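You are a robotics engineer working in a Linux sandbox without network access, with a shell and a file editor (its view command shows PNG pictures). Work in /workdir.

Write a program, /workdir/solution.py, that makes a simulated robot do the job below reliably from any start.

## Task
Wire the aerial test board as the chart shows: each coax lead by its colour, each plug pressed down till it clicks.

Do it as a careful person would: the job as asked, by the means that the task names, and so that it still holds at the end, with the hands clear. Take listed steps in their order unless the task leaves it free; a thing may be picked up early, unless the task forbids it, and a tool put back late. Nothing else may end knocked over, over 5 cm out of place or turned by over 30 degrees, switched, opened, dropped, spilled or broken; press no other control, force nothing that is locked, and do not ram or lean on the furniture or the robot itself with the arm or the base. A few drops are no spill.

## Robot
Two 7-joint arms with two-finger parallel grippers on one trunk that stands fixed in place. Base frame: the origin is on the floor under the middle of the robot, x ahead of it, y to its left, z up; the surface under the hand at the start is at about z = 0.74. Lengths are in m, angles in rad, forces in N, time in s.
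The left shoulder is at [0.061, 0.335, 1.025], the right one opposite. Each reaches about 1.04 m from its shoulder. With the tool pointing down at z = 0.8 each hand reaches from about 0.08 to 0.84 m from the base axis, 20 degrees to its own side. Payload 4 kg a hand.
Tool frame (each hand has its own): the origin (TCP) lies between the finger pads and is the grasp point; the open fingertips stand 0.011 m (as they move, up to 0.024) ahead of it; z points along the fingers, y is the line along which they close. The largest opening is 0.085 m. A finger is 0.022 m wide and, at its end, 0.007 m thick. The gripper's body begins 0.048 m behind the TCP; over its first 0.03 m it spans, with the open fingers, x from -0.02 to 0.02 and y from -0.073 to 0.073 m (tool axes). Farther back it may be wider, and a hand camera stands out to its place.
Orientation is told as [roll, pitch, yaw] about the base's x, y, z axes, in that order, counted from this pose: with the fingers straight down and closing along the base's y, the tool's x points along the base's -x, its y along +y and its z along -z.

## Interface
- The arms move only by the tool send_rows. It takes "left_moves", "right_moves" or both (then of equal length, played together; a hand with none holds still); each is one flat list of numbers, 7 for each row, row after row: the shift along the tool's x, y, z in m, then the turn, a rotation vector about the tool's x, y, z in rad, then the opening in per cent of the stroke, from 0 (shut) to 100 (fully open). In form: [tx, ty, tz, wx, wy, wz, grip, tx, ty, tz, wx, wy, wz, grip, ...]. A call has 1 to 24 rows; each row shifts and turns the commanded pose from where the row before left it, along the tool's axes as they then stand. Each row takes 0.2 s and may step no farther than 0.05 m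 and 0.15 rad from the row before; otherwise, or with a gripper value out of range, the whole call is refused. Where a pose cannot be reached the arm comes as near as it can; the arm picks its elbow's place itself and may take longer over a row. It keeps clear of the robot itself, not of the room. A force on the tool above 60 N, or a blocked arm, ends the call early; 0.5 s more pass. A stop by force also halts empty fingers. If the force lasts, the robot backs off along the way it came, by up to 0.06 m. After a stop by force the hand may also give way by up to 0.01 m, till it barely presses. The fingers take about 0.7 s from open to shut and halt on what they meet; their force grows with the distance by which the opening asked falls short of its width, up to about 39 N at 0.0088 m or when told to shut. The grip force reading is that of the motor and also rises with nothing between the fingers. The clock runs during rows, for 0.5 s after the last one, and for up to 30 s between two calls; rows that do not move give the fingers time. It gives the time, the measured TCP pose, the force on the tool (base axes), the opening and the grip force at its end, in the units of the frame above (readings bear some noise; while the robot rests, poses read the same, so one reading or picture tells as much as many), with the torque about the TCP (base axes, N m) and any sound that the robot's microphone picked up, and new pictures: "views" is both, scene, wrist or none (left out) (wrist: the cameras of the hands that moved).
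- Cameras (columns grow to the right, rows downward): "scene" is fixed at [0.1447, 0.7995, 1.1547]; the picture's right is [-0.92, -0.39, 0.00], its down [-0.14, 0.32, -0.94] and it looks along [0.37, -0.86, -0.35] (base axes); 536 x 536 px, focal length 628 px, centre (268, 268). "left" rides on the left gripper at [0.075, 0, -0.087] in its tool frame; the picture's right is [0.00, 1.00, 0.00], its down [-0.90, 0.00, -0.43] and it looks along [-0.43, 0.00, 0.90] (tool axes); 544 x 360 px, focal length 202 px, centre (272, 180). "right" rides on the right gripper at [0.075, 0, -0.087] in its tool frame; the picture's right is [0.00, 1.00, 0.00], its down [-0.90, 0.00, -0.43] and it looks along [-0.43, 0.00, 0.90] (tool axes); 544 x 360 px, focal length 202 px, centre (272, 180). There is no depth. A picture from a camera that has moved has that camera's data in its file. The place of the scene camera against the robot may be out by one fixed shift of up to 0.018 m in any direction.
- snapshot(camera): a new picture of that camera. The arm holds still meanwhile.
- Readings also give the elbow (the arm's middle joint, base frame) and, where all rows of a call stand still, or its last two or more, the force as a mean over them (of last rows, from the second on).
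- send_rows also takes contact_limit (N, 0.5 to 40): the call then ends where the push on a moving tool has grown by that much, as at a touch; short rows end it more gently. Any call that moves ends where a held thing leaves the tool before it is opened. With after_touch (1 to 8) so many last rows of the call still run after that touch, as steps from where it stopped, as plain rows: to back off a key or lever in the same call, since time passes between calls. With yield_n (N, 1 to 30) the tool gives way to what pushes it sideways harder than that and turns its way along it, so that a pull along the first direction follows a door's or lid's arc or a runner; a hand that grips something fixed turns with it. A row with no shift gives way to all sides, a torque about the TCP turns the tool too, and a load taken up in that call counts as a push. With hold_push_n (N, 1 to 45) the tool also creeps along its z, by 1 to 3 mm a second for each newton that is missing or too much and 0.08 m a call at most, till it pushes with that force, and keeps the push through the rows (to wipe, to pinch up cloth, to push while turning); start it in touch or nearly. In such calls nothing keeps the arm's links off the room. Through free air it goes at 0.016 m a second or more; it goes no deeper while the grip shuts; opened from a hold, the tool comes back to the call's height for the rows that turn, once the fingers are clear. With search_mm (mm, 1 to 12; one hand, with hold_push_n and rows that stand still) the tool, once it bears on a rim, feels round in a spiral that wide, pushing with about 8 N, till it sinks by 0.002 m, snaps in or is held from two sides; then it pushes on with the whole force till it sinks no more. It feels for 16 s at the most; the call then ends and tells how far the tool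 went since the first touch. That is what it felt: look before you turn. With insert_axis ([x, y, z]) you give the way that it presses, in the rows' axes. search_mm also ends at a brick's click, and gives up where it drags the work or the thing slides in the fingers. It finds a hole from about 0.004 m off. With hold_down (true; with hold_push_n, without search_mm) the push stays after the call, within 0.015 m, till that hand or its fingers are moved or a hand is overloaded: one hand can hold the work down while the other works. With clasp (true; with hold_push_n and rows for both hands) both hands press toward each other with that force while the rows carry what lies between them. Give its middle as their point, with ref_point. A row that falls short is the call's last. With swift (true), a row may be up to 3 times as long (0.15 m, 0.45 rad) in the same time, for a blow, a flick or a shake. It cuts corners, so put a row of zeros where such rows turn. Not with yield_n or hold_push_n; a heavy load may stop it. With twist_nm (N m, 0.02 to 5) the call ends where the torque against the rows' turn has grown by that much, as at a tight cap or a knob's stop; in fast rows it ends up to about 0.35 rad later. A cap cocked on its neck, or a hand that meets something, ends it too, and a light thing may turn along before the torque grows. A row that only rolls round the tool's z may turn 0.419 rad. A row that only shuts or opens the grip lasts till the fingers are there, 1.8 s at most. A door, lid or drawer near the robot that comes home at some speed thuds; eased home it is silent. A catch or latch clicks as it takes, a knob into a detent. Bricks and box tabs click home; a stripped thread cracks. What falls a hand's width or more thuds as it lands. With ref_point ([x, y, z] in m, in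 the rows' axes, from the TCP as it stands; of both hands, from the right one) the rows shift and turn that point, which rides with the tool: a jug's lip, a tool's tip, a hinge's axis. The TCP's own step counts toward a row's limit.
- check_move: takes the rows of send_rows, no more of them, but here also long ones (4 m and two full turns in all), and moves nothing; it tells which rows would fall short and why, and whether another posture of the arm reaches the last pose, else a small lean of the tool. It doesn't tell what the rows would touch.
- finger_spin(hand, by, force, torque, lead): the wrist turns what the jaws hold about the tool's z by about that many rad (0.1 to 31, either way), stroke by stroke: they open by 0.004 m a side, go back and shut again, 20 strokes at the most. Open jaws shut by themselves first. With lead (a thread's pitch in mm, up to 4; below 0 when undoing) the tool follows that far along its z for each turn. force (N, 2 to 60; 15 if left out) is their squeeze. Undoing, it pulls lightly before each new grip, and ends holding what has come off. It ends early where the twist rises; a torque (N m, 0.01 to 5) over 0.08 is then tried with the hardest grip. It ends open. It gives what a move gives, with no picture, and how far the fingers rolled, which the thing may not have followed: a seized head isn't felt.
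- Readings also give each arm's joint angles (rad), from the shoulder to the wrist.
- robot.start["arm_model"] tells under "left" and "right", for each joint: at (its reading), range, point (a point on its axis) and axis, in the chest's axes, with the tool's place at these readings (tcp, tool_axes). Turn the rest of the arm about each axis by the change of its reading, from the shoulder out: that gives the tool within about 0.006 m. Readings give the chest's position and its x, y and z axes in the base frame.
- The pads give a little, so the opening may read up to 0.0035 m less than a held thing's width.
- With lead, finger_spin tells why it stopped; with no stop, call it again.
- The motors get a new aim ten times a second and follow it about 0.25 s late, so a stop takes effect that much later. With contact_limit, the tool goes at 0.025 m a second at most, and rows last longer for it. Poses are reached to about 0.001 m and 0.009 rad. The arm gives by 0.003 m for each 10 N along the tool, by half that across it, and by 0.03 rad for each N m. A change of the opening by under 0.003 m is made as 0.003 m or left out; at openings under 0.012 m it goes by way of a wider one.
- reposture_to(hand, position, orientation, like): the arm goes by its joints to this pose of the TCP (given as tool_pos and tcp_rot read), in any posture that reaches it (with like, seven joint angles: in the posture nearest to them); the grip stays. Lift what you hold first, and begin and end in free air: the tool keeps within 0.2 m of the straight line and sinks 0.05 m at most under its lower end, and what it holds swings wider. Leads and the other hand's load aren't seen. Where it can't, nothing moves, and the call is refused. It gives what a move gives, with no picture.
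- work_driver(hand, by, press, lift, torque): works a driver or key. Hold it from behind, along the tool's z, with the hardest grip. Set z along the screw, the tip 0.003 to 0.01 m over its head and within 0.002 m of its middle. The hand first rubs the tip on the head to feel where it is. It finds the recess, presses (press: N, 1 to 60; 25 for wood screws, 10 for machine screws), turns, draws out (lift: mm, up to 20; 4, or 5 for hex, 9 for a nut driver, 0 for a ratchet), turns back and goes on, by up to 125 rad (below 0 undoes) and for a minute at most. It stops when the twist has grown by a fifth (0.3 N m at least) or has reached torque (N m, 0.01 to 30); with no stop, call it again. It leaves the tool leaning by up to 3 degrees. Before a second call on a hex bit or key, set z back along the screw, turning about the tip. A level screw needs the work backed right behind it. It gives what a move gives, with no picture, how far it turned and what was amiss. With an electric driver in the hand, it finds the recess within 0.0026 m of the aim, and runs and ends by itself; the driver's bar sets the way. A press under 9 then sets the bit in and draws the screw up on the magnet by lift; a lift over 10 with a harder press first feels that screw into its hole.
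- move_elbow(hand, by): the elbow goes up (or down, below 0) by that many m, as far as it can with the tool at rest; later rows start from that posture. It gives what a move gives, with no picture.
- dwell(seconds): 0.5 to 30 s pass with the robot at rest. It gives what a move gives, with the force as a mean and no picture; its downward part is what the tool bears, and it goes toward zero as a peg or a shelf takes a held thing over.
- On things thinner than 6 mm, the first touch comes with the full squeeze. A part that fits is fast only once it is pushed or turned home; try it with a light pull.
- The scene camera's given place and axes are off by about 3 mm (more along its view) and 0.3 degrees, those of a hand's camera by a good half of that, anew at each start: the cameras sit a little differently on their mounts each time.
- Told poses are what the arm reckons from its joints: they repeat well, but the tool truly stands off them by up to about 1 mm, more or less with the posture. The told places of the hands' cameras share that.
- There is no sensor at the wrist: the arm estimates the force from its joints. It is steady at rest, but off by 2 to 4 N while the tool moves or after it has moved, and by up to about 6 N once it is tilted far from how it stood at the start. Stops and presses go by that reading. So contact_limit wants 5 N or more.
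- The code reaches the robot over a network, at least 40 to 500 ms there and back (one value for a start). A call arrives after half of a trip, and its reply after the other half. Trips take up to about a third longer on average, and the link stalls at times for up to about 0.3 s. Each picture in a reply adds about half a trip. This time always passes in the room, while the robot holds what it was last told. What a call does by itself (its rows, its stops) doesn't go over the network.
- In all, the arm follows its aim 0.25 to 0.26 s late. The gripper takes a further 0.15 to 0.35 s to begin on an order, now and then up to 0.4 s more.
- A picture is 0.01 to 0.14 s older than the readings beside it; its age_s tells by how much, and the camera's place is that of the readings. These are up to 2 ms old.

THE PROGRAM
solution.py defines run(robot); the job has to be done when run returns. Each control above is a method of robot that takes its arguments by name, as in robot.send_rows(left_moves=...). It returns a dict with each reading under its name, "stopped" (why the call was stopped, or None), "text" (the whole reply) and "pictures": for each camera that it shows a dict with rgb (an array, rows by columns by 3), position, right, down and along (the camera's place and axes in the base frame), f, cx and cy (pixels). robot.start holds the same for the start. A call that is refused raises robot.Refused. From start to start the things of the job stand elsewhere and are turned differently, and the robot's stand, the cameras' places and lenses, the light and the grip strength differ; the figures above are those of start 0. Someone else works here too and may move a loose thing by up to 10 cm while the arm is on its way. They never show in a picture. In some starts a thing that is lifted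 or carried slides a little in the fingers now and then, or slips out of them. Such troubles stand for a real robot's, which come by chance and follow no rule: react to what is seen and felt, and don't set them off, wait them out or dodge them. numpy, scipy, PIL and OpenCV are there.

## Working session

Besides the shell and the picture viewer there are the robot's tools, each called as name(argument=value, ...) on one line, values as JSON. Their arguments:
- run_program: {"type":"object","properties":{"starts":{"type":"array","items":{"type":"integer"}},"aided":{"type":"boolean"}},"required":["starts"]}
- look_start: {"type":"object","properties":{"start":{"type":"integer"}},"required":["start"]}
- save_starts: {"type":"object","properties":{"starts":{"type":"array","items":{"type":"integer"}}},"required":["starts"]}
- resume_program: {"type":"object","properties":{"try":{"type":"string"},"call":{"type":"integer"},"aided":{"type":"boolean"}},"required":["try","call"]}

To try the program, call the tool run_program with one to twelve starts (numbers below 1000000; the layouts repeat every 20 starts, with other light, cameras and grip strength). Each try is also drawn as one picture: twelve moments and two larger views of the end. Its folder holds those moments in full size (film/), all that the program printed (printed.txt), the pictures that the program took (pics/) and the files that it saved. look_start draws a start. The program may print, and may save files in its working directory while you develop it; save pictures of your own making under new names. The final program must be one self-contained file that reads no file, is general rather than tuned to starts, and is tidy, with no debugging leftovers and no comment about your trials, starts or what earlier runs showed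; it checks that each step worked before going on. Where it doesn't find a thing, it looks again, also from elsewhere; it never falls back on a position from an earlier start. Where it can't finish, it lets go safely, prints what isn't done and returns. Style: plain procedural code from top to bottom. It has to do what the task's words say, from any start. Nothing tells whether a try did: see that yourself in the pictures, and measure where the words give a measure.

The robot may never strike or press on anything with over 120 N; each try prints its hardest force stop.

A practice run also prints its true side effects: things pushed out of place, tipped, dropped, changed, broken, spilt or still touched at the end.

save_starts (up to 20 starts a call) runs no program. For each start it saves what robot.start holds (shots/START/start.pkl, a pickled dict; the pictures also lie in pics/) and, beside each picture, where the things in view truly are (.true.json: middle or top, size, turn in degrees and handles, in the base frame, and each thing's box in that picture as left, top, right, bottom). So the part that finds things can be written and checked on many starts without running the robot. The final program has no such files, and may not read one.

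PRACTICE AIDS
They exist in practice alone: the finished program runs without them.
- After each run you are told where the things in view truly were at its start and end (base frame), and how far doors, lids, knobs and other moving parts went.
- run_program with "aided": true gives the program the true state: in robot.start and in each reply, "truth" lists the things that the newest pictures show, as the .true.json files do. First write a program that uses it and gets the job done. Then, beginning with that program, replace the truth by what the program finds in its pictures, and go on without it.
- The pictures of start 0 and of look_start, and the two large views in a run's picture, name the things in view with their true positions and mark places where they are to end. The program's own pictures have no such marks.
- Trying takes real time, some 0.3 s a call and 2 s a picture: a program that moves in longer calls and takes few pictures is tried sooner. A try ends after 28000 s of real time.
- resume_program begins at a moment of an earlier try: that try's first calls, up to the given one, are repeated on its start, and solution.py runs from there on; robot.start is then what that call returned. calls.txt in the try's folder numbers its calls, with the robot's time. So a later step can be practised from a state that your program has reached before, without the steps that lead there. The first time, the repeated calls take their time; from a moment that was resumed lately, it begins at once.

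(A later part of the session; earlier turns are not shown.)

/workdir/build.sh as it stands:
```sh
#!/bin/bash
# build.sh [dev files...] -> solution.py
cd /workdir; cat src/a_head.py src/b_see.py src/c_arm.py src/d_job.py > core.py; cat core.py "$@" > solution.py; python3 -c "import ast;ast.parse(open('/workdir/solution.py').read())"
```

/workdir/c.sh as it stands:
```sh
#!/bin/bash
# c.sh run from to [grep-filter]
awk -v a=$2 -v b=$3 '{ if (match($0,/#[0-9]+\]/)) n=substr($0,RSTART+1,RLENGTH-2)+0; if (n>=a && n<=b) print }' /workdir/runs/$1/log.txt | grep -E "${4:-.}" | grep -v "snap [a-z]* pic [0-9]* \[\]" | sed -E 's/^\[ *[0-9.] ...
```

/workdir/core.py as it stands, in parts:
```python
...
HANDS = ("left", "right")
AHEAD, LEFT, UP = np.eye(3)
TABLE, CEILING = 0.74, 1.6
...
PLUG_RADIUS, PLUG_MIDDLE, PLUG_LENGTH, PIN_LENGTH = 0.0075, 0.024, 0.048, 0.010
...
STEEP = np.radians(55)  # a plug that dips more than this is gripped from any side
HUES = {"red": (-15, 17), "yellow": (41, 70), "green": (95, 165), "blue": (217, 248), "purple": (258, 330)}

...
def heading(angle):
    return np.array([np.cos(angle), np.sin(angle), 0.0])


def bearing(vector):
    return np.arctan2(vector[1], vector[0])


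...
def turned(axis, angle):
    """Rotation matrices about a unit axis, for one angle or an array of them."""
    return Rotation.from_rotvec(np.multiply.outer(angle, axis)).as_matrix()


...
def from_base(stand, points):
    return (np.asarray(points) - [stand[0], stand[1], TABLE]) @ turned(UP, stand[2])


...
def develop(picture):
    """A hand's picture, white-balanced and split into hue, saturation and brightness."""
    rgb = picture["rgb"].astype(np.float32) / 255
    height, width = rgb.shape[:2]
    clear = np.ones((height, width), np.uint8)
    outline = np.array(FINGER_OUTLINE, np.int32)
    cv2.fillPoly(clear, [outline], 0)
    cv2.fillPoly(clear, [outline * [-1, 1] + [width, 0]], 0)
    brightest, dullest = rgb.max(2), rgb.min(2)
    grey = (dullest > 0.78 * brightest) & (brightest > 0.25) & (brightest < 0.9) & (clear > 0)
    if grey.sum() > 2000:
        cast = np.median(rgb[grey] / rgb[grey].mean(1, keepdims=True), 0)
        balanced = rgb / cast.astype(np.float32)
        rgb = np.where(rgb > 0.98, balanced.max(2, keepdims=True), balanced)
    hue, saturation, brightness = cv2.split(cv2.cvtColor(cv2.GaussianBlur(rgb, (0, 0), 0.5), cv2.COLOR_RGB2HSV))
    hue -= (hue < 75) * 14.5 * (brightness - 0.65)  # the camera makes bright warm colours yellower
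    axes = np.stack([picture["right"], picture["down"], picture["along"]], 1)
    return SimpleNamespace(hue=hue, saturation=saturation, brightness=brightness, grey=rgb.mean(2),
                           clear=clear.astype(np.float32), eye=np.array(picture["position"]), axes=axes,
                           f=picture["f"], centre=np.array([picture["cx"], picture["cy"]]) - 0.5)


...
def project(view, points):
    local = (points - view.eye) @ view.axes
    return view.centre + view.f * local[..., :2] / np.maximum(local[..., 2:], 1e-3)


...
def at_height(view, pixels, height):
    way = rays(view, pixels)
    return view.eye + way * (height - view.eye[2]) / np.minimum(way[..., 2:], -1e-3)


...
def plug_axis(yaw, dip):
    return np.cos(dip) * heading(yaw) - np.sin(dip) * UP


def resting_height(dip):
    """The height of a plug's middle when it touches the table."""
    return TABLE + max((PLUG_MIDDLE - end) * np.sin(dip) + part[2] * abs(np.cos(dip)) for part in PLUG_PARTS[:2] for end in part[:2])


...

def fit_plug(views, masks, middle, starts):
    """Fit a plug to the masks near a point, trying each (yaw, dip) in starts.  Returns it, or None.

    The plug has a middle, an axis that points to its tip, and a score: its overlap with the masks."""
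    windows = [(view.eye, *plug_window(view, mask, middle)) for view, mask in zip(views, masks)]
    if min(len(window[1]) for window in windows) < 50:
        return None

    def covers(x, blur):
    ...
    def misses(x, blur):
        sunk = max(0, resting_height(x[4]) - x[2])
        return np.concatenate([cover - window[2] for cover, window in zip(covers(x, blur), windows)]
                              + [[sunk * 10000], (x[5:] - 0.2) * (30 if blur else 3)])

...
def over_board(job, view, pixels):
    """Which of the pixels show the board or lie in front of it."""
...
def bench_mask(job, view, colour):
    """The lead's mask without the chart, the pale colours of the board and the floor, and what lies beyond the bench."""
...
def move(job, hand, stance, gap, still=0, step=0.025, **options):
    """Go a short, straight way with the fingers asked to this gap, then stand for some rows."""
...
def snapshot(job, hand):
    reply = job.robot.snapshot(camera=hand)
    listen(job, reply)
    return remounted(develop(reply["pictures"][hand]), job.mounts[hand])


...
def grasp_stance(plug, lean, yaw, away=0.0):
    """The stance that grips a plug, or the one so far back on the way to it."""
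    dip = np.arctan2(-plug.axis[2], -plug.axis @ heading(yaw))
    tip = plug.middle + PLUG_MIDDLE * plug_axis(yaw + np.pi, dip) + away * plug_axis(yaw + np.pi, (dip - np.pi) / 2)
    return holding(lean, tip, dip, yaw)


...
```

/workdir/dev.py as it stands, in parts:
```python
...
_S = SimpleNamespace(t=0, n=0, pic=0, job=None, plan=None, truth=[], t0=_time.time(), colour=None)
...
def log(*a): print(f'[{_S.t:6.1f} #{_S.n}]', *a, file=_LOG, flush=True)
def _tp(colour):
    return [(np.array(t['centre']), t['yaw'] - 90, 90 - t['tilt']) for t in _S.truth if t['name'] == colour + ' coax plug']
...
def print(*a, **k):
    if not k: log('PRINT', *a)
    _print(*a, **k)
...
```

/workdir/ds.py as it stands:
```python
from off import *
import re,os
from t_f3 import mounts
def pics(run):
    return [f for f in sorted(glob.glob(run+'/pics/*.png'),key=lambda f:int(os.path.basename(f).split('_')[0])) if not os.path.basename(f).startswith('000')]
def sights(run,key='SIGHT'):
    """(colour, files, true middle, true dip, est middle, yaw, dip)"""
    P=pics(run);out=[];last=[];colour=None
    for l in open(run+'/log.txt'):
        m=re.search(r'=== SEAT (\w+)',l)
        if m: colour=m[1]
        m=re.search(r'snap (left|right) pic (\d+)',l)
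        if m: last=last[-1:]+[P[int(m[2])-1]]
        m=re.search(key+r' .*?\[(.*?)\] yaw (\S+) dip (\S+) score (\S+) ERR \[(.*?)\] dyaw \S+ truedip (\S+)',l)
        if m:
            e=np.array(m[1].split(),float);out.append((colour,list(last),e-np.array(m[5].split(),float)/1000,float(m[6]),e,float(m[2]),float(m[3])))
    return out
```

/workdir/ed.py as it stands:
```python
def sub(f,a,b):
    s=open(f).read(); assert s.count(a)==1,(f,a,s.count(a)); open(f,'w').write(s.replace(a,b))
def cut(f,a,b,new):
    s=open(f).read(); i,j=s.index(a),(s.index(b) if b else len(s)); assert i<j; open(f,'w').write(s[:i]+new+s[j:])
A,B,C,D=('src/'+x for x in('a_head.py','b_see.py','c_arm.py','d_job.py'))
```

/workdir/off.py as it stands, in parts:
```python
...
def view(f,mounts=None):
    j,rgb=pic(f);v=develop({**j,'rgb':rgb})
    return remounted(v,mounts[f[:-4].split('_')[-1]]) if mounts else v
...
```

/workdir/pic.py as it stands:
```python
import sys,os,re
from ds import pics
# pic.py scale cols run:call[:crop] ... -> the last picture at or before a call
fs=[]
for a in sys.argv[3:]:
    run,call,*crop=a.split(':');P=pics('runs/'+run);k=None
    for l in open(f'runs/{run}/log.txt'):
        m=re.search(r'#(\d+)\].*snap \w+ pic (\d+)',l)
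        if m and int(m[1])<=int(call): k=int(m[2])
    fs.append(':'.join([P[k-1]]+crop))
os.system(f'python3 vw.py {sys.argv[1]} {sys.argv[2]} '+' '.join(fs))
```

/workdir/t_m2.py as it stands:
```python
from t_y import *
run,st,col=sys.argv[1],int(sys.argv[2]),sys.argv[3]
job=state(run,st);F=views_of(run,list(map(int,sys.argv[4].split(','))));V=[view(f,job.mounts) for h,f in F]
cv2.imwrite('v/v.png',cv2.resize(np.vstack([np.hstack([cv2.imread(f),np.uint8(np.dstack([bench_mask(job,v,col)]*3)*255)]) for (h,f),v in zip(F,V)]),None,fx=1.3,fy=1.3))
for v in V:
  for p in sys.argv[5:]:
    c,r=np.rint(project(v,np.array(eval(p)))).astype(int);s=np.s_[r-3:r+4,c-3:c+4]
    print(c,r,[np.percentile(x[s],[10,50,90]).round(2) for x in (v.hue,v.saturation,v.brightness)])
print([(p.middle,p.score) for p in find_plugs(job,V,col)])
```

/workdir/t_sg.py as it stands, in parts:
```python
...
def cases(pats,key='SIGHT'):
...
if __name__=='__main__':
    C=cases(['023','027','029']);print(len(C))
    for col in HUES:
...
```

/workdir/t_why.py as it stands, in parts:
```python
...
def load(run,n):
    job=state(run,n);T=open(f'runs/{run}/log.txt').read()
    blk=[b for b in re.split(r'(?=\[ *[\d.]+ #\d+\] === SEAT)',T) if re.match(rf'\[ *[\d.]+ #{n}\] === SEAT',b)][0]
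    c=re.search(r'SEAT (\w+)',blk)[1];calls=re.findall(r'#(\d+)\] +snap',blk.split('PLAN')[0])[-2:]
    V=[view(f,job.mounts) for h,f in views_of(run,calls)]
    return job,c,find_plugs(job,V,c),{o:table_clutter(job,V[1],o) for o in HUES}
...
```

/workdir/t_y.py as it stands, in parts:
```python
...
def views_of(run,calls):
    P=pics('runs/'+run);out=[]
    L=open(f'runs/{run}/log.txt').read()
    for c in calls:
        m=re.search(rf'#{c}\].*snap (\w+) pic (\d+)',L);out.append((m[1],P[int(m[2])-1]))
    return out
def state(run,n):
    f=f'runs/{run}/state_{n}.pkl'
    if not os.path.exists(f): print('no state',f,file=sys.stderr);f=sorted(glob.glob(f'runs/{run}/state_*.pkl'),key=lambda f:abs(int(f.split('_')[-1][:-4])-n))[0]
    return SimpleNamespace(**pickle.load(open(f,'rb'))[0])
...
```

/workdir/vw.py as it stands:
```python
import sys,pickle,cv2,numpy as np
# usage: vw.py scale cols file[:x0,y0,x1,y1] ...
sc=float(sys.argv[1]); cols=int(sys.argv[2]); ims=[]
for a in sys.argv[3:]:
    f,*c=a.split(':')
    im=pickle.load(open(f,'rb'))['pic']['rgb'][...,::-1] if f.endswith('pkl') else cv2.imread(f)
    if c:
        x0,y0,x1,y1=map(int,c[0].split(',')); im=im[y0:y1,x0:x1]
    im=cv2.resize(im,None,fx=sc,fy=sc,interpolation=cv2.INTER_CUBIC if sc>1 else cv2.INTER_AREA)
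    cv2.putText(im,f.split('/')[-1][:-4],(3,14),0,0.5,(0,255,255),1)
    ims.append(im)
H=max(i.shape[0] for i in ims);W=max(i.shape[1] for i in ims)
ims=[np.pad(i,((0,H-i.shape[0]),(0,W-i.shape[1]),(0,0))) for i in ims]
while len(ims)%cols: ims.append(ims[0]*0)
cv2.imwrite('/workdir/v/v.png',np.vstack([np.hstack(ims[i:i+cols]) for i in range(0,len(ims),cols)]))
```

View /workdir/v/v.png

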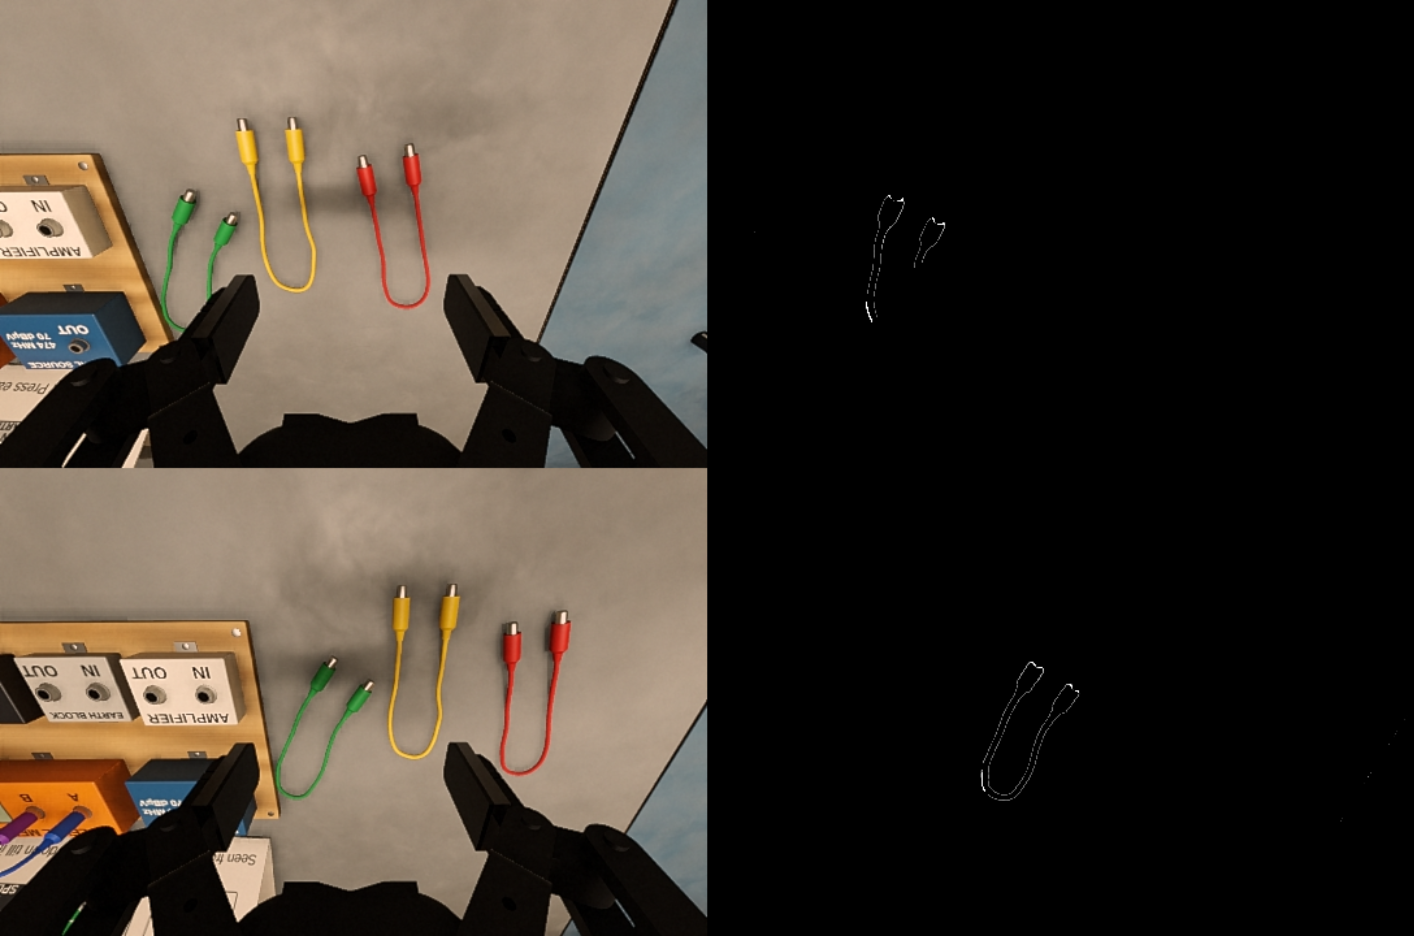

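```bash
cd /workdir; cat > t_wb.py <<'E'
from t_y import *
import glob
def raw(f):
    j,rgb=pic(f);return j,rgb.astype(np.float32)/255
def table_cast(job,f):
    j,rgb=raw(f);v=view(f);px=np.stack(np.meshgrid(np.arange(0,544,4),np.arange(0,300,4)),-1).reshape(-1,2)
    P=at_height(v,px,TABLE);u,w,_=from_base(job.board,P).T;c=rgb[px[:,1],px[:,0]]
    ok=(u>-.16)&(u<.15)&(w>-.55)&(w<.5)&~over_board(job,v,px)&(v.clear[px[:,1],px[:,0]]>0)&(c.max(1)>.2)&(c.max(1)<.95)
    if ok.sum()<500: return None
    return np.median(np.log(c[ok][:,[0,2]]/c[ok][:,[1]]),0)
if __name__=='__main__':
  for run in sorted(glob.glob('runs/029*')+glob.glob('runs/033*')):
    job=SimpleNamespace(**pickle.load(open(glob.glob(run+'/state_*.pkl')[0],'rb'))[0]);o=run[5:]
    for h in HANDS:
        C=np.array([c for f in pics(run) if f.endswith(h+'.png') and (c:=table_cast(job,f)) is not None][:30])
        o+=f'  {h[0]} {np.median(C,0).round(2)} dev {np.abs(C-np.median(C,0)).max(0).round(2)}'
    print(o)
E
python3 t_wb.py
```

```text
029_start23  l [ 0. nan] dev [0.02  nan]  r [ 0.05 -0.11] dev [0.02 0.04]
029_start24  l [-0.02 -0.08] dev [0.01 0.04]  r [ 0.07 -0.15] dev [0.02 0.05]
029_start25  l [ 0. nan] dev [0.02  nan]  r [ 0.01 -0.05] dev [0.02 0.03]
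029_start27  l [ 0.07 -0.13] dev [0.02 0.03]  r [ 0.05 -0.18] dev [0.02 0.04]
029_start30  l [ 0.03 -0.09] dev [0.01 0.02]  r [0.07  nan] dev [0.03  nan]
029_start31  l [0.08  nan] dev [0.02  nan]  r [0.14  nan] dev [0.04  nan]
029_start32  l [ 0.06 -0.09] dev [0.03 0.03]  r [ 0.14 -0.15] dev [0.04 0.05]
029_start34  l [ 0.05 -0.11] dev [0.03 0.07]  r [-0.02 -0.1 ] dev [0.02 0.05]
029_start35  l [0.05  nan] dev [0.02  nan]  r [ 0.03 -0.11] dev [0.03 0.06]
029_start37  l [0.02  nan] dev [0.01  nan]  r [ 0.04 -0.03] dev [0.02 0.03]
029_start38  l [0.02  nan] dev [0.02  nan]  r [ 0.07 -0.11] dev [0.03 0.04]
029_start39  l [ 0.05 -0.07] dev [0.03 0.05]  r [ 0.09 -0.15] dev [0.03 0.06]
033_start40  l [0.1 nan] dev [0.03  nan]  r [ 0.09 -0.15] dev [0.04 0.05]
033_start41  l [ 0.12 -0.15] dev [0.   0.01]  r [ 0.01 -0.1 ] dev [0.02 0.03]
033_start42  l [0.05  nan] dev [0.03  nan]  r [ 0.05 -0.09] dev [0.02 0.03]
033_start43  l [-0.02 -0.04] dev [0.03 0.04]  r [ 0.04 -0.1 ] dev [0.02 0.03]
033_start45  l [ 0.03 -0.07] dev [0.04 0.06]  r [ 0.06 -0.11] dev [0.03 0.05]
033_start46  l [ 0.03 -0.05] dev [0.   0.02]  r [-0.05 -0.04] dev [0.01 0.03]
033_start48  l [ 0.03 -0.06] dev [0.02 0.03]  r [ 0.04 -0.09] dev [0.04 0.05]
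033_start49  l [-0.02 -0.03] dev [0.01 0.03]  r [-0.01 -0.04] dev [0.03 0.04]
033_start50  l [ 0.09 -0.11] dev [0.03 0.05]  r [ 0.08 -0.17] dev [0.03 0.06]
033_start53  l [ 0.1  -0.12] dev [0.03 0.04]  r [ 0.02 -0.1 ] dev [0.02 0.04]
033_start54  l [ 0.07 -0.08] dev [0.04 0.05]  r [ 0.11 -0.13] dev [0.04 0.04]
033_start56  l [ 0.04 -0.08] dev [0.02 0.04]  r [ 0.05 -0.1 ] dev [0.03 0.03]/workdir/t_wb.py:10: RuntimeWarning: divide by zero encountered in log
  return np.median(np.log(c[ok][:,[0,2]]/c[ok][:,[1]]),0)
/workdir/t_wb.py:10: RuntimeWarning: divide by zero encountered in divide
  return np.median(np.log(c[ok][:,[0,2]]/c[ok][:,[1]]),0)
/workdir/t_wb.py:10: RuntimeWarning: invalid value encountered in divide
  return np.median(np.log(c[ok][:,[0,2]]/c[ok][:,[1]]),0)
```

```bash
cd /workdir; python3 - <<'E'
from ed import *
cut(B,"    brightest, dullest = rgb.max(2), rgb.min(2)","    hue, saturation, brightness = cv2.split","""    lit = rgb[(rgb.max(2) > 0.2) & (rgb.max(2) < 0.9) & (clear > 0)]
    tints, cast = lit / lit.mean(1, keepdims=True), np.float32(TABLE_TINT)
    for reach in (0.13, 0.08, 0.06):
        grey = np.linalg.norm(tints - cast, axis=1) < reach
        if grey.sum() > 2000:
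            cast = np.median(tints[grey], 0)
    rgb = np.where(rgb > 0.98, (rgb / cast).max(2, keepdims=True), rgb / cast)
""")
sub(A,"HUES = {","TABLE_TINT = (1.065, 1.015, 0.92)  # red, green and blue of the grey table, before a camera's own cast\nHUES = {")
sub(B,"A hand's picture, white-balanced and split","A hand's picture, white-balanced on the table and split")
E
./build.sh; cat > t_hu.py <<'E'
from t_sg import *
from multiprocessing import Pool
cv2.setNumThreads(1)
def one(c):
    job=state(c['run'],c['st']);out=[]
    for f in c['files']:
        v=view(f,job.mounts);x,r=np.rint(project(v,c['true'])).astype(int);s=np.s_[r-2:r+3,x-2:x+3]
        mid=sum(HUES[c['colour']])/2;h=(v.hue[s]-mid+180)%360-180+mid
        if v.clear[s].size and v.clear[s].min()>0: out.append((np.median(h),np.median(v.saturation[s]),np.median(v.brightness[s]),c['run'],c['call']))
    return out
if __name__=='__main__':
    C=cases(['023','029','033'],'SIGHT')+[c for c in cases(['029','033'],'FOUND') if np.linalg.norm(c['est']-c['true'])<.006];R=Pool(2).map(one,C)
    for col in HUES:
        e=sorted(x for c,r in zip(C,R) if c['colour']==col for x in r);a=np.array([x[:3] for x in e])
        print(col,HUES[col],len(e),'hue',np.percentile(a[:,0],[0,1,50,99,100]).round(),'sat',np.percentile(a[:,1],[0,1,50]).round(2),'br',np.percentile(a[:,2],[0,1,50]).round(2),e[0][3:],e[-1][3:])
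E
OMP_NUM_THREADS=1 python3 t_hu.py 2>&1 | grep -v "no state"; python3 t_m2.py 033_start41 158 yellow 162,164 0.354,0.335,0.749 0.355,0.292,0.749 0.354,0.313,0.74; sed -i "s/^VAR=.*/VAR={'old':None,'c':(0.1,0.4)}/; s/cases(\['023','027','029'\])/cases(['023','029','033'])/" t_sg2.py;  OMP_NUM_THREADS=1 python3 t_sg2.py 2>&1 | grep -v "no state"
```

```text
red (-15, 17) 274 hue [-3. -2.  1.  6.  8.] sat [0.22 0.38 0.64] br [0.33 0.49 0.85] ('029_start24', 252) ('029_start37', 419)
yellow (41, 70) 288 hue [45. 45. 49. 56. 66.] sat [0.05 0.12 0.66] br [0.6  0.64 0.89] ('033_start49', 212) ('033_start48', 176)
green (95, 165) 316 hue [ 16. 128. 133. 139. 147.] sat [0.29 0.39 0.51] br [0.32 0.35 0.71] ('033_start53', 485) ('033_start54', 357)
blue (217, 248) 264 hue [220. 221. 224. 226. 226.] sat [0.55 0.57 0.74] br [0.13 0.15 0.59] ('029_start25', 198) ('029_start32', 101)
purple (258, 330) 300 hue [271. 272. 277. 296. 311.] sat [0.42 0.45 0.61] br [0.11 0.15 0.57] ('033_start54', 31) ('033_start49', 69)
226 111 [array([47.56, 48.36, 48.99]), array([0.53, 0.66, 0.81]), array([0.83, 0.85, 0.87])]
189 112 [array([47.89, 48.61, 49.14]), array([0.46, 0.6 , 0.78]), array([0.84, 0.87, 0.88])]
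209 110 [array([ 18.44,  86.6 , 347.07]), array([0.  , 0.01, 0.01]), array([0.54, 0.55, 0.56])]
345 110 [array([46.52, 46.85, 47.32]), array([0.71, 0.8 , 0.95]), array([0.61, 0.73, 0.76])]
309 111 [array([45.94, 46.39, 47.05]), array([0.69, 0.79, 0.88]), array([0.68, 0.72, 0.74])]
325 109 [array([41.24, 48.13, 56.1 ]), array([0.04, 0.05, 0.05]), array([0.37, 0.38, 0.4 ])]
[(array([0.356, 0.292, 0.747]), np.float64(0.8838996142266629)), (array([0.355, 0.336, 0.747]), np.float64(0.8832676189188277))]
== old
red 0 0 mean [-0.16  0.9  -0.66 -2.7   0.9 ] sd [0.6 0.6 0.4 1.4] max [1.6 2.4 1.2 5. ] 0.87
yellow 0 0 mean [-0.69  0.87 -0.37 -3.21  0.9 ] sd [0.5 1.2 1.3 3.4] max [ 2.2  4.1  4.9 17.8] 0.82
green 0 0 mean [-0.02  0.38 -0.69 -2.46  0.9 ] sd [1.  1.1 0.6 1.8] max [3.2 2.6 1.9 5.4] 0.85
blue 0 0 mean [-0.79 -0.18 -0.02 -2.09  0.91] sd [0.7 0.8 0.5 1.3] max [2.6 1.7 1.1 5.4] 0.82
purple 0 0 mean [-0.81 -0.39 -0.46 -1.84  0.9 ] sd [0.8 0.6 0.6 1.3] max [2.3 1.8 1.9 5. ] 0.86
flat 0 mean [-0.66  0.19  0.19  0.04  0.9 ] sd [0.7 0.6 0.5 0.7] max [2.4 1.9 1.6 8.1] 0.65
== c
red 0 0 mean [-0.24  0.9  -0.52 -2.29  0.9 ] sd [0.6 0.6 0.4 1.5] max [1.7 2.5 1.3 4.7] 0.88
yellow 0 0 mean [-0.65  0.81 -0.19 -2.66  0.91] sd [0.5 1.2 1.3 3.2] max [ 2.   3.9  4.8 17.4] 0.82
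green 0 0 mean [-0.02  0.39 -0.48 -2.08  0.89] sd [0.9 1.  0.6 2. ] max [3.2 2.4 1.7 6.3] 0.83
blue 0 0 mean [-0.8  -0.1   0.12 -1.55  0.9 ] sd [0.7 0.8 0.5 1.5] max [2.6 1.8 1.1 5.1] 0.82
purple 0 0 mean [-0.83 -0.31 -0.25 -1.19  0.89] sd [0.8 0.6 0.6 1.3] max [2.3 1.6 1.5 4.8] 0.86
flat 0 mean [-0.67  0.24  0.2   0.02  0.89] sd [0.7 0.6 0.5 0.7] max [2.6 1.9 1.4 8.2] 0.61
```

```bash
cd /workdir; python3 - <<'E'
import re,glob,numpy as np
R=[]
for f in glob.glob('runs/029*/log.txt')+glob.glob('runs/033*/log.txt'):
    T=open(f).read()
    for m in re.finditer(r'SIGHT[^\n]*truedip (\S+)\n(?:[^\n]*\n){3,9}?[^\n]*INHAND off \[(.*?)\] dip (\S+) want (\S+)\n(?:(?![^\n]*(?:PRINT|INHAND))[^\n]*\n)*?[^\n]*INHAND off \[(.*?)\] dip (\S+) want 90',T):
        R.append([float(m[1]),float(m[3]),float(m[4]),float(m[6]),*map(float,m[2].split()),*map(float,m[5].split())])
R=np.array(R);np.set_printoptions(precision=1,suppress=True)
for s in (R[:,0]<4,(R[:,0]>=4)&(R[:,0]<25),R[:,0]>=25):
    r=R[s];print(len(r),'inhand-want',np.percentile(r[:,1]-r[:,2],[5,25,50,75,95]),'final dip',np.percentile(r[:,3],[5,25,50,75,95]),'off',r[:,4:7].mean(0),r[:,4:7].std(0),r[:,7:].mean(0),r[:,7:].std(0))
E
W=190 ./c.sh 033_start40 59 92 | grep -v "repo.*gap 0.08" | head -30; python3 pic.py 1.3 2 033_start40:60 033_start40:68 033_start40:131 033_start40:139
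```

```text
124 inhand-want [0. 0. 0. 0. 0.] final dip [84. 89. 89. 89. 89.] off [-0.7  0.  -0.4] [0.8 0.5 0.9] [-0.7  0.  -0.5] [0.9 0.6 1.1]
47 inhand-want [-2.7  1.   2.   3.   4. ] final dip [86. 87. 88. 89. 89.] off [-0.5  0.  -0.3] [0.8 0.6 1.1] [-0.5 -0.  -0.5] [0.9 0.6 1.2]
71 inhand-want [-0.5  1.5  3.   4.   5. ] final dip [85.  86.5 88.  89.  90. ] off [-1.   0.  -0.2] [0.9 0.5 0.8] [-0.8  0.1 -0.3] [1.  0.5 0.8]
#60 FOUND purple [ 0.4259 -0.343 0.7537] yaw -147 dip 23 score 0.88 ERR [-0.1 0 -0.3] dyaw 21 truedip 26
#60 PLAN right meter B tilt 0 cost 3.1 lean 45 gyaw 33 yaw -60 gap 0.032 land None plug [ 0.4259 -0.343 0.7537] sense -1 bend -90 top [ 0.6001 -0.1424]
#63 r [0.3952, -0.3151, 0.8539] [0 22. 33.] F [1.6, 0.4, 0.5] gap 0.0851 
#65 r [0.4397, -0.3828, 0.8537] [ 0. 22. 33.] F [-0.1, 1.8, -2.4] gap 0.0851 
#66 SIGHT [ 0.4254 -0.3433 0.7546] yaw -146 dip 26 score 0.91 ERR [-0.6 -0.3 0.6] dyaw 22 truedip 26
#67 r [0.4159, -0.349, 0.8453] [ 0. 19. 34.] F [0.9, -1.6, -0.2] gap 0.032 
#68 r [0.4256, -0.3428, 0.796] [ 0. 20. 34.] F [1.3, 0.7, 2.8] gap 0.032 
#69 r [0.4288, -0.3405, 0.7774] [ 0. 20. 34.] F [1.2, 0.1, 1.2] gap 0.032 
#70 r [0.4288, -0.3405, 0.7776] [ 0. 20. 34.] F [1.5, 0.0, 1.5] gap 0.0032 
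#71 r [0.4288, -0.3405, 0.7776] [ 0. 20. 34.] F [1.4, 0.0, 1.0] gap 0.0324 
#72 r [0.4418, -0.3324, 0.8198] [ 0. 19. 34.] F [0.7, -1.7, -2.8] gap 0.0324 
#73 r [0.4526, -0.3248, 0.9179] [ 0. 19. 34.] F [1.9, 0.3, -1.5] gap 0.0324 
#74 r [0.4526, -0.3248, 0.9176] [ 0. 19. 34.] F [1.9, 0.4, -1.4] gap 0.0851 
#74 PRINT purple lead: the plug was not gripped cleanly
#74 === SEAT purple real 102
#79 FOUND purple [ 0.3986 -0.3547 0.751 ] yaw -142 dip 16 score 0.87 ERR [-0.4 -0.7 -1. ] dyaw 12 truedip 18
#79 PLAN right meter B tilt 0 cost 3.4 lean 45 gyaw 38 yaw -60 gap 0.032 land None plug [ 0.3986 -0.3547 0.751 ] sense -1 bend -90 top [ 0.6001 -0.1424]
#82 r [0.3718, -0.3242, 0.8511] [0 29. 38.] F [1.8, -1.9, 1.8] gap 0.0848 
#84 r [0.421, -0.3885, 0.8511] [ 0. 29. 37.] F [-0.4, 2.2, -0.9] gap 0.0848 
#85 SIGHT [ 0.398 -0.3548 0.7517] yaw -142 dip 18 score 0.90 ERR [-1. -0.8 -0.3] dyaw 12 truedip 18
#86 r [0.3961, -0.3566, 0.8428] [ 0. 28. 38.] F [1.4, -1.6, -1.2] gap 0.032 
#87 r [0.4016, -0.3516, 0.793] [ 0. 28. 38.] F [1.2, -1.0, -0.2] gap 0.032 
#88 r [0.4038, -0.3499, 0.7738] [ 0. 28. 38.] F [-0.8, -0.9, 3.5] gap 0.032 
#89 r [0.4046, -0.3495, 0.7759] [ 0. 28. 38.] F [-0.4, 1.1, 5.9] gap 0.0 
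#90 r [0.4047, -0.3494, 0.7761] [ 0. 28. 38.] F [-1.0, -0.1, 0.8] gap 0.032 
#91 r [0.4207, -0.3369, 0.8133] [ 0. 28. 38.] F [-1.3, -0.8, -2.0] gap 0.032 
#92 r [0.4352, -0.3256, 0.9097] [ 0. 28. 38.] F [0.1, 1.3, -0.6] gap 0.032 
```

View /workdir/v/v.png

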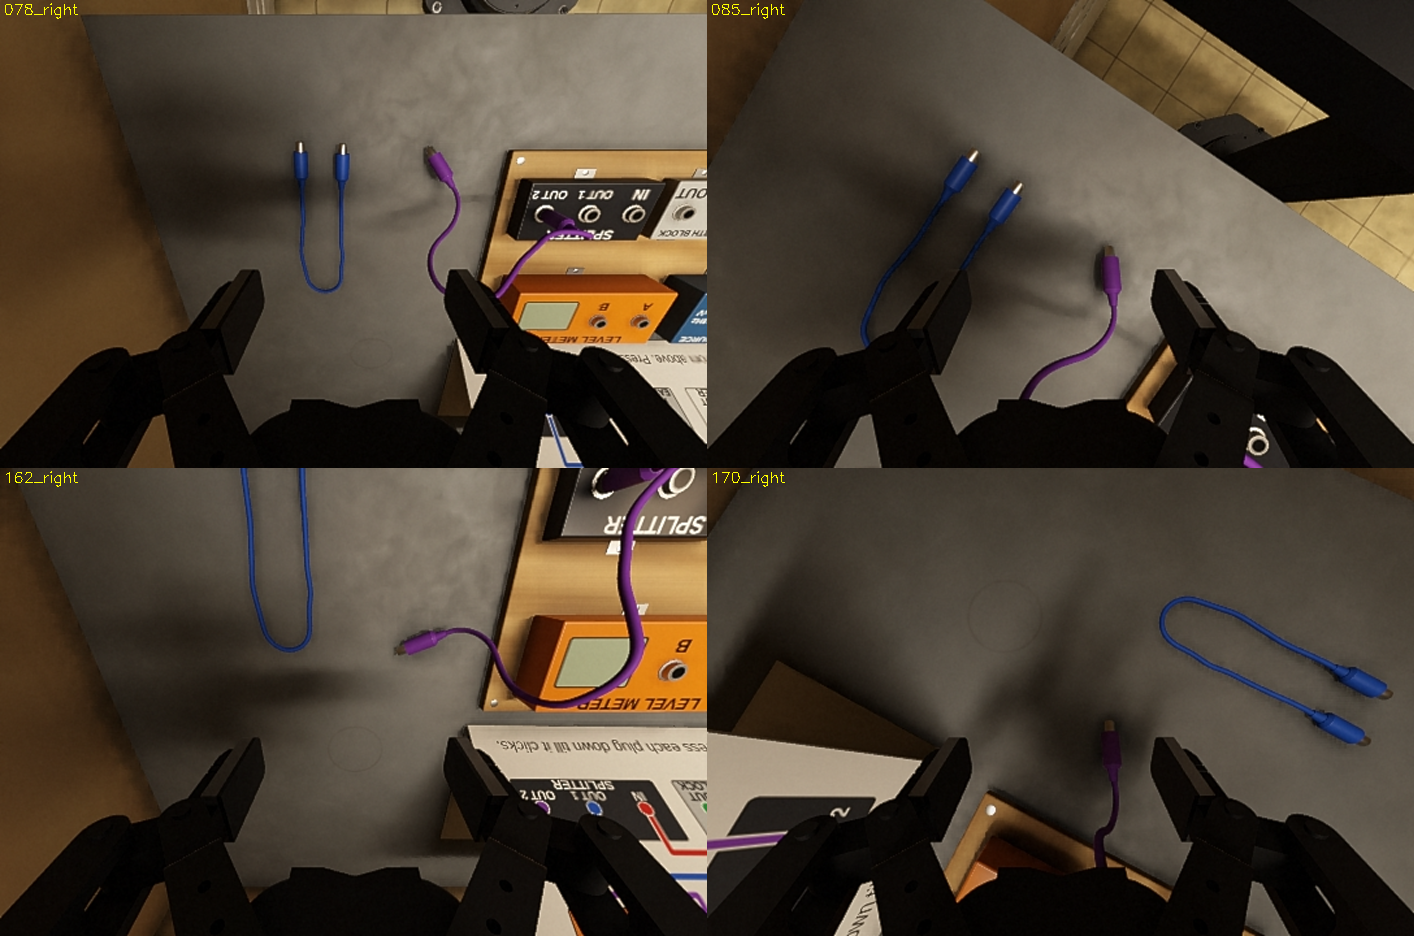

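```bash
cd /workdir; cat > x3.py <<'E'
def pick_up(job, plan):
    hand=plan.hand
    for away in (0.07,0.05,0.035,0.02,0.01,0):
        move(job, hand, grasp_stance(plan.plug, plan.lean, plan.side, away), plan.gap, still=1)
        snapshot(job,hand); log('AT',away,[(np.round(((c-plan.plug.middle)@turned(UP,plan.side))*1000),y,d) for c,y,d in _tp(_S.colour) if d<80])
    raise SystemExit
RESUME='/workdir/runs/033_start40/state_53.pkl'
E
./build.sh dev.py x3.py
```

```text
(no output)
```

resume_program(try="033_start40", call=53, aided=true)

```text
start 40: the program ran to its end; ended at 144 s after 29 calls; force stops 0; side effects: none; picture: runs/034_start40/film.png
truly, at the start (base frame, m): yellow coax lead middle [0.466, 0.192, 0.743]; yellow coax plug middle [0.365, 0.203, 0.747], turned -84.0 degrees; yellow coax plug middle [0.369, 0.16, 0.747], turned -84.0 degrees; green coax lead middle [0.573, 0.23, 0.743]; green coax plug middle [0.477, 0.194, 0.747], turned -57.0 degrees; green coax plug middle [0.502, 0.158, 0.747], turned -57.0 degrees; red coax lead middle [0.609, 0.338, 0.743]; red coax plug middle [0.527, 0.399, 0.747], turned -114.0 degrees; red coax plug middle [0.509, 0.359, 0.747], turned -114.0 degrees; blue coax lead middle [0.526, -0.473, 0.743]; blue coax plug middle [0.427, -0.446, 0.747], turned -93.0 degrees; blue coax plug middle [0.425, -0.49, 0.747], turned -93.0 degrees; purple coax lead middle [0.454, -0.271, 0.75]; purple coax plug middle [0.354, -0.245, 0.747], turned -65.0 degrees; purple coax plug middle [0.372, -0.285, 0.747], turned -65.0 degrees; wiring chart middle [0.78, -0.071, 0.873], turned -91.0 degrees
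truly, at the end (base frame, m): yellow coax lead middle [0.466, 0.192, 0.743]; yellow coax plug middle [0.365, 0.203, 0.747], turned -84.0 degrees; yellow coax plug middle [0.369, 0.16, 0.747], turned -84.0 degrees; green coax lead middle [0.573, 0.23, 0.743]; green coax plug middle [0.477, 0.194, 0.747], turned -57.0 degrees; green coax plug middle [0.502, 0.158, 0.747], turned -57.0 degrees; red coax lead middle [0.609, 0.338, 0.743]; red coax plug middle [0.527, 0.399, 0.747], turned -114.0 degrees; red coax plug middle [0.509, 0.359, 0.747], turned -114.0 degrees; blue coax lead middle [0.526, -0.473, 0.743]; blue coax plug middle [0.427, -0.446, 0.747], turned -93.0 degrees; blue coax plug middle [0.425, -0.49, 0.747], turned -93.0 degrees; purple coax lead middle [0.466, -0.323, 0.828]; purple coax plug middle [0.47, -0.235, 0.794], turned -133.0 degrees; purple coax plug middle [0.397, -0.344, 0.752], turned -69.0 degrees; wiring chart middle [0.78, -0.071, 0.873], turned -91.0 degrees
```

```bash
cd /workdir; grep -E "AT |SIGHT|PLAN" runs/034_start40/log.txt | cut -c1-200; python3 pic.py 1.1 3 034_start40:68 034_start40:72 034_start40:78
```

```text
[   0.0 #53] === SEAT purple real 54
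[ 118.4 #60] PLAN right meter B tilt 0 cost 3.1 lean 45 gyaw 34 yaw -60 gap 0.032 land None plug [ 0.426  -0.3429  0.7538] sense -1 bend -90 top [ 0.6001 -0.1424]
[ 127.6 #66] SIGHT [ 0.4254 -0.3432  0.7542] yaw -146 dip 25 score 0.91 ERR [-0.6 -0.2  0.2] dyaw 22 truedip 26
[ 129.8 #68] AT 0.07 [(array([ 1., -0., -0.]), -168.0, 26)]
[ 131.3 #70] AT 0.05 [(array([ 1., -0., -0.]), -168.0, 26)]
[ 132.8 #72] AT 0.035 [(array([ 1., -1., -1.]), -166.0, 23)]
[ 134.2 #74] AT 0.02 [(array([-5.,  2., -2.]), -154.0, 18)]
[ 135.7 #76] AT 0.01 [(array([-17.,  11.,  -2.]), -148.0, 18)]
[ 137.1 #78] AT 0 [(array([-20.,  12.,  -4.]), -150.0, 13)]
```

View /workdir/v/v.png

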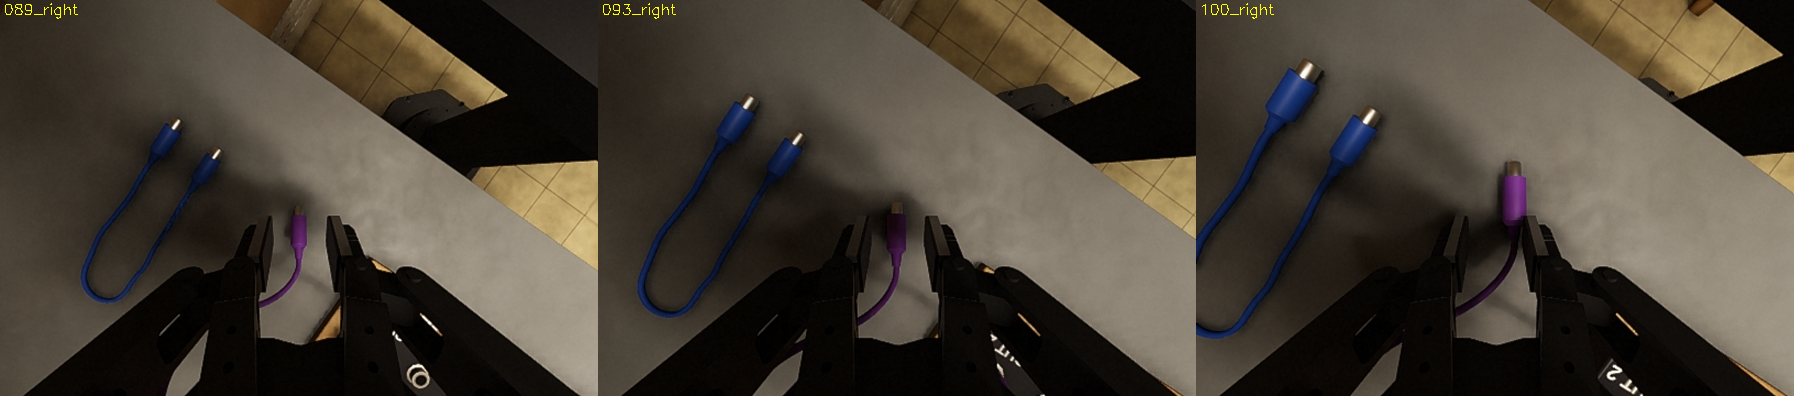

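```bash
cd /workdir; python3 - <<'E'
from ed import *
sub(B,"def fit_plug(views, masks, middle, starts):","def fit_plug(views, masks, middle, starts, tip_height=None):")
sub(B,"""    The plug has a middle, an axis that points to its tip, and a score: its overlap with the masks.\"\"\"""","""    The plug has a middle, an axis that points to its tip, and a score: its overlap with the masks.
    One view is enough where the height of its tip is known.\"\"\"""")
sub(B,"""        sunk = max(0, resting_height(x[4]) - x[2])
""","""        sunk = max(0, resting_height(x[4]) - x[2]) if tip_height is None else tip_height + PLUG_MIDDLE * np.sin(x[4]) - x[2]
""")
E
./build.sh; cat > t_1v.py <<'E'
from t_sg import *
job=state('034_start40',53);mid=np.array([0.4254,-0.3432,0.7542]);ax=plug_axis(np.radians(-146),np.radians(25));side=np.radians(34)
for h,f in views_of('034_start40',range(68,80,2)):
    v=view(f,job.mounts);m=bench_mask(job,v,'purple')
    for a in (0,.02):
        q=fit_plug([v],[m],mid-a*heading(side),[(bearing(ax),-np.arcsin(ax[2]))],mid[2]+PLUG_MIDDLE*ax[2])
        print(a,q and (((q.middle-mid)@turned(UP,side)*1000).round(),fmt(q)[-28:]),end=' | ')
    print()
C=[c for c in cases(['033']) if c['tdip']>4];E=[]
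for c in C:
    job=state(c['run'],c['st']);v=view(c['files'][0],job.mounts);d=np.radians(c['dip'])
    q=fit_plug([v],[bench_mask(job,v,c['colour'])],c['est'],[(np.radians(c['yaw']),d*1.5)],c['est'][2]-PLUG_MIDDLE*np.sin(d))
    if q: E.append(np.r_[(q.middle-c['true'])*1000,np.degrees(-np.arcsin(q.axis[2]))-c['tdip']])
E=np.array(E);print(len(C),len(E),E.mean(0),E.std(0),np.abs(E).max(0))
E
python3 t_1v.py
```

```text
0 (array([ 0., -0., -1.]), '] yaw -146 dip 23 score 0.93') | 0.02 (array([ 0., -0.,  2.]), '] yaw -147 dip 29 score 0.95') | 
0 (array([ 0., -0., -2.]), '] yaw -146 dip 19 score 0.92') | 0.02 (array([ 0., -0.,  0.]), '] yaw -147 dip 26 score 0.95') | 
0 (array([ 2., -0., -5.]), '] yaw -148 dip 12 score 0.84') | 0.02 (array([ 1., -0., -6.]), '] yaw -148 dip 11 score 0.82') | 
0 (array([-6.,  2., -4.]), '] yaw -146 dip 15 score 0.73') | 0.02 (array([-6.,  3., -7.]), '8] yaw -144 dip 8 score 0.74') | 
0 (array([ -3.,   8., -32.]), ' yaw -111 dip -68 score 0.44') | 0.02 (array([-20.,  13., -19.]), ' yaw -147 dip -23 score 0.80') | 
0 (array([ -4.,   9., -32.]), ' yaw -115 dip -67 score 0.42') | 0.02 (array([-22.,  13., -19.]), ' yaw -147 dip -21 score 0.83') | 
65 65 [-0.848  1.162  3.433  9.529] [ 1.67   1.802  3.823 11.613] [ 4.474  4.948 11.729 32.607]
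```

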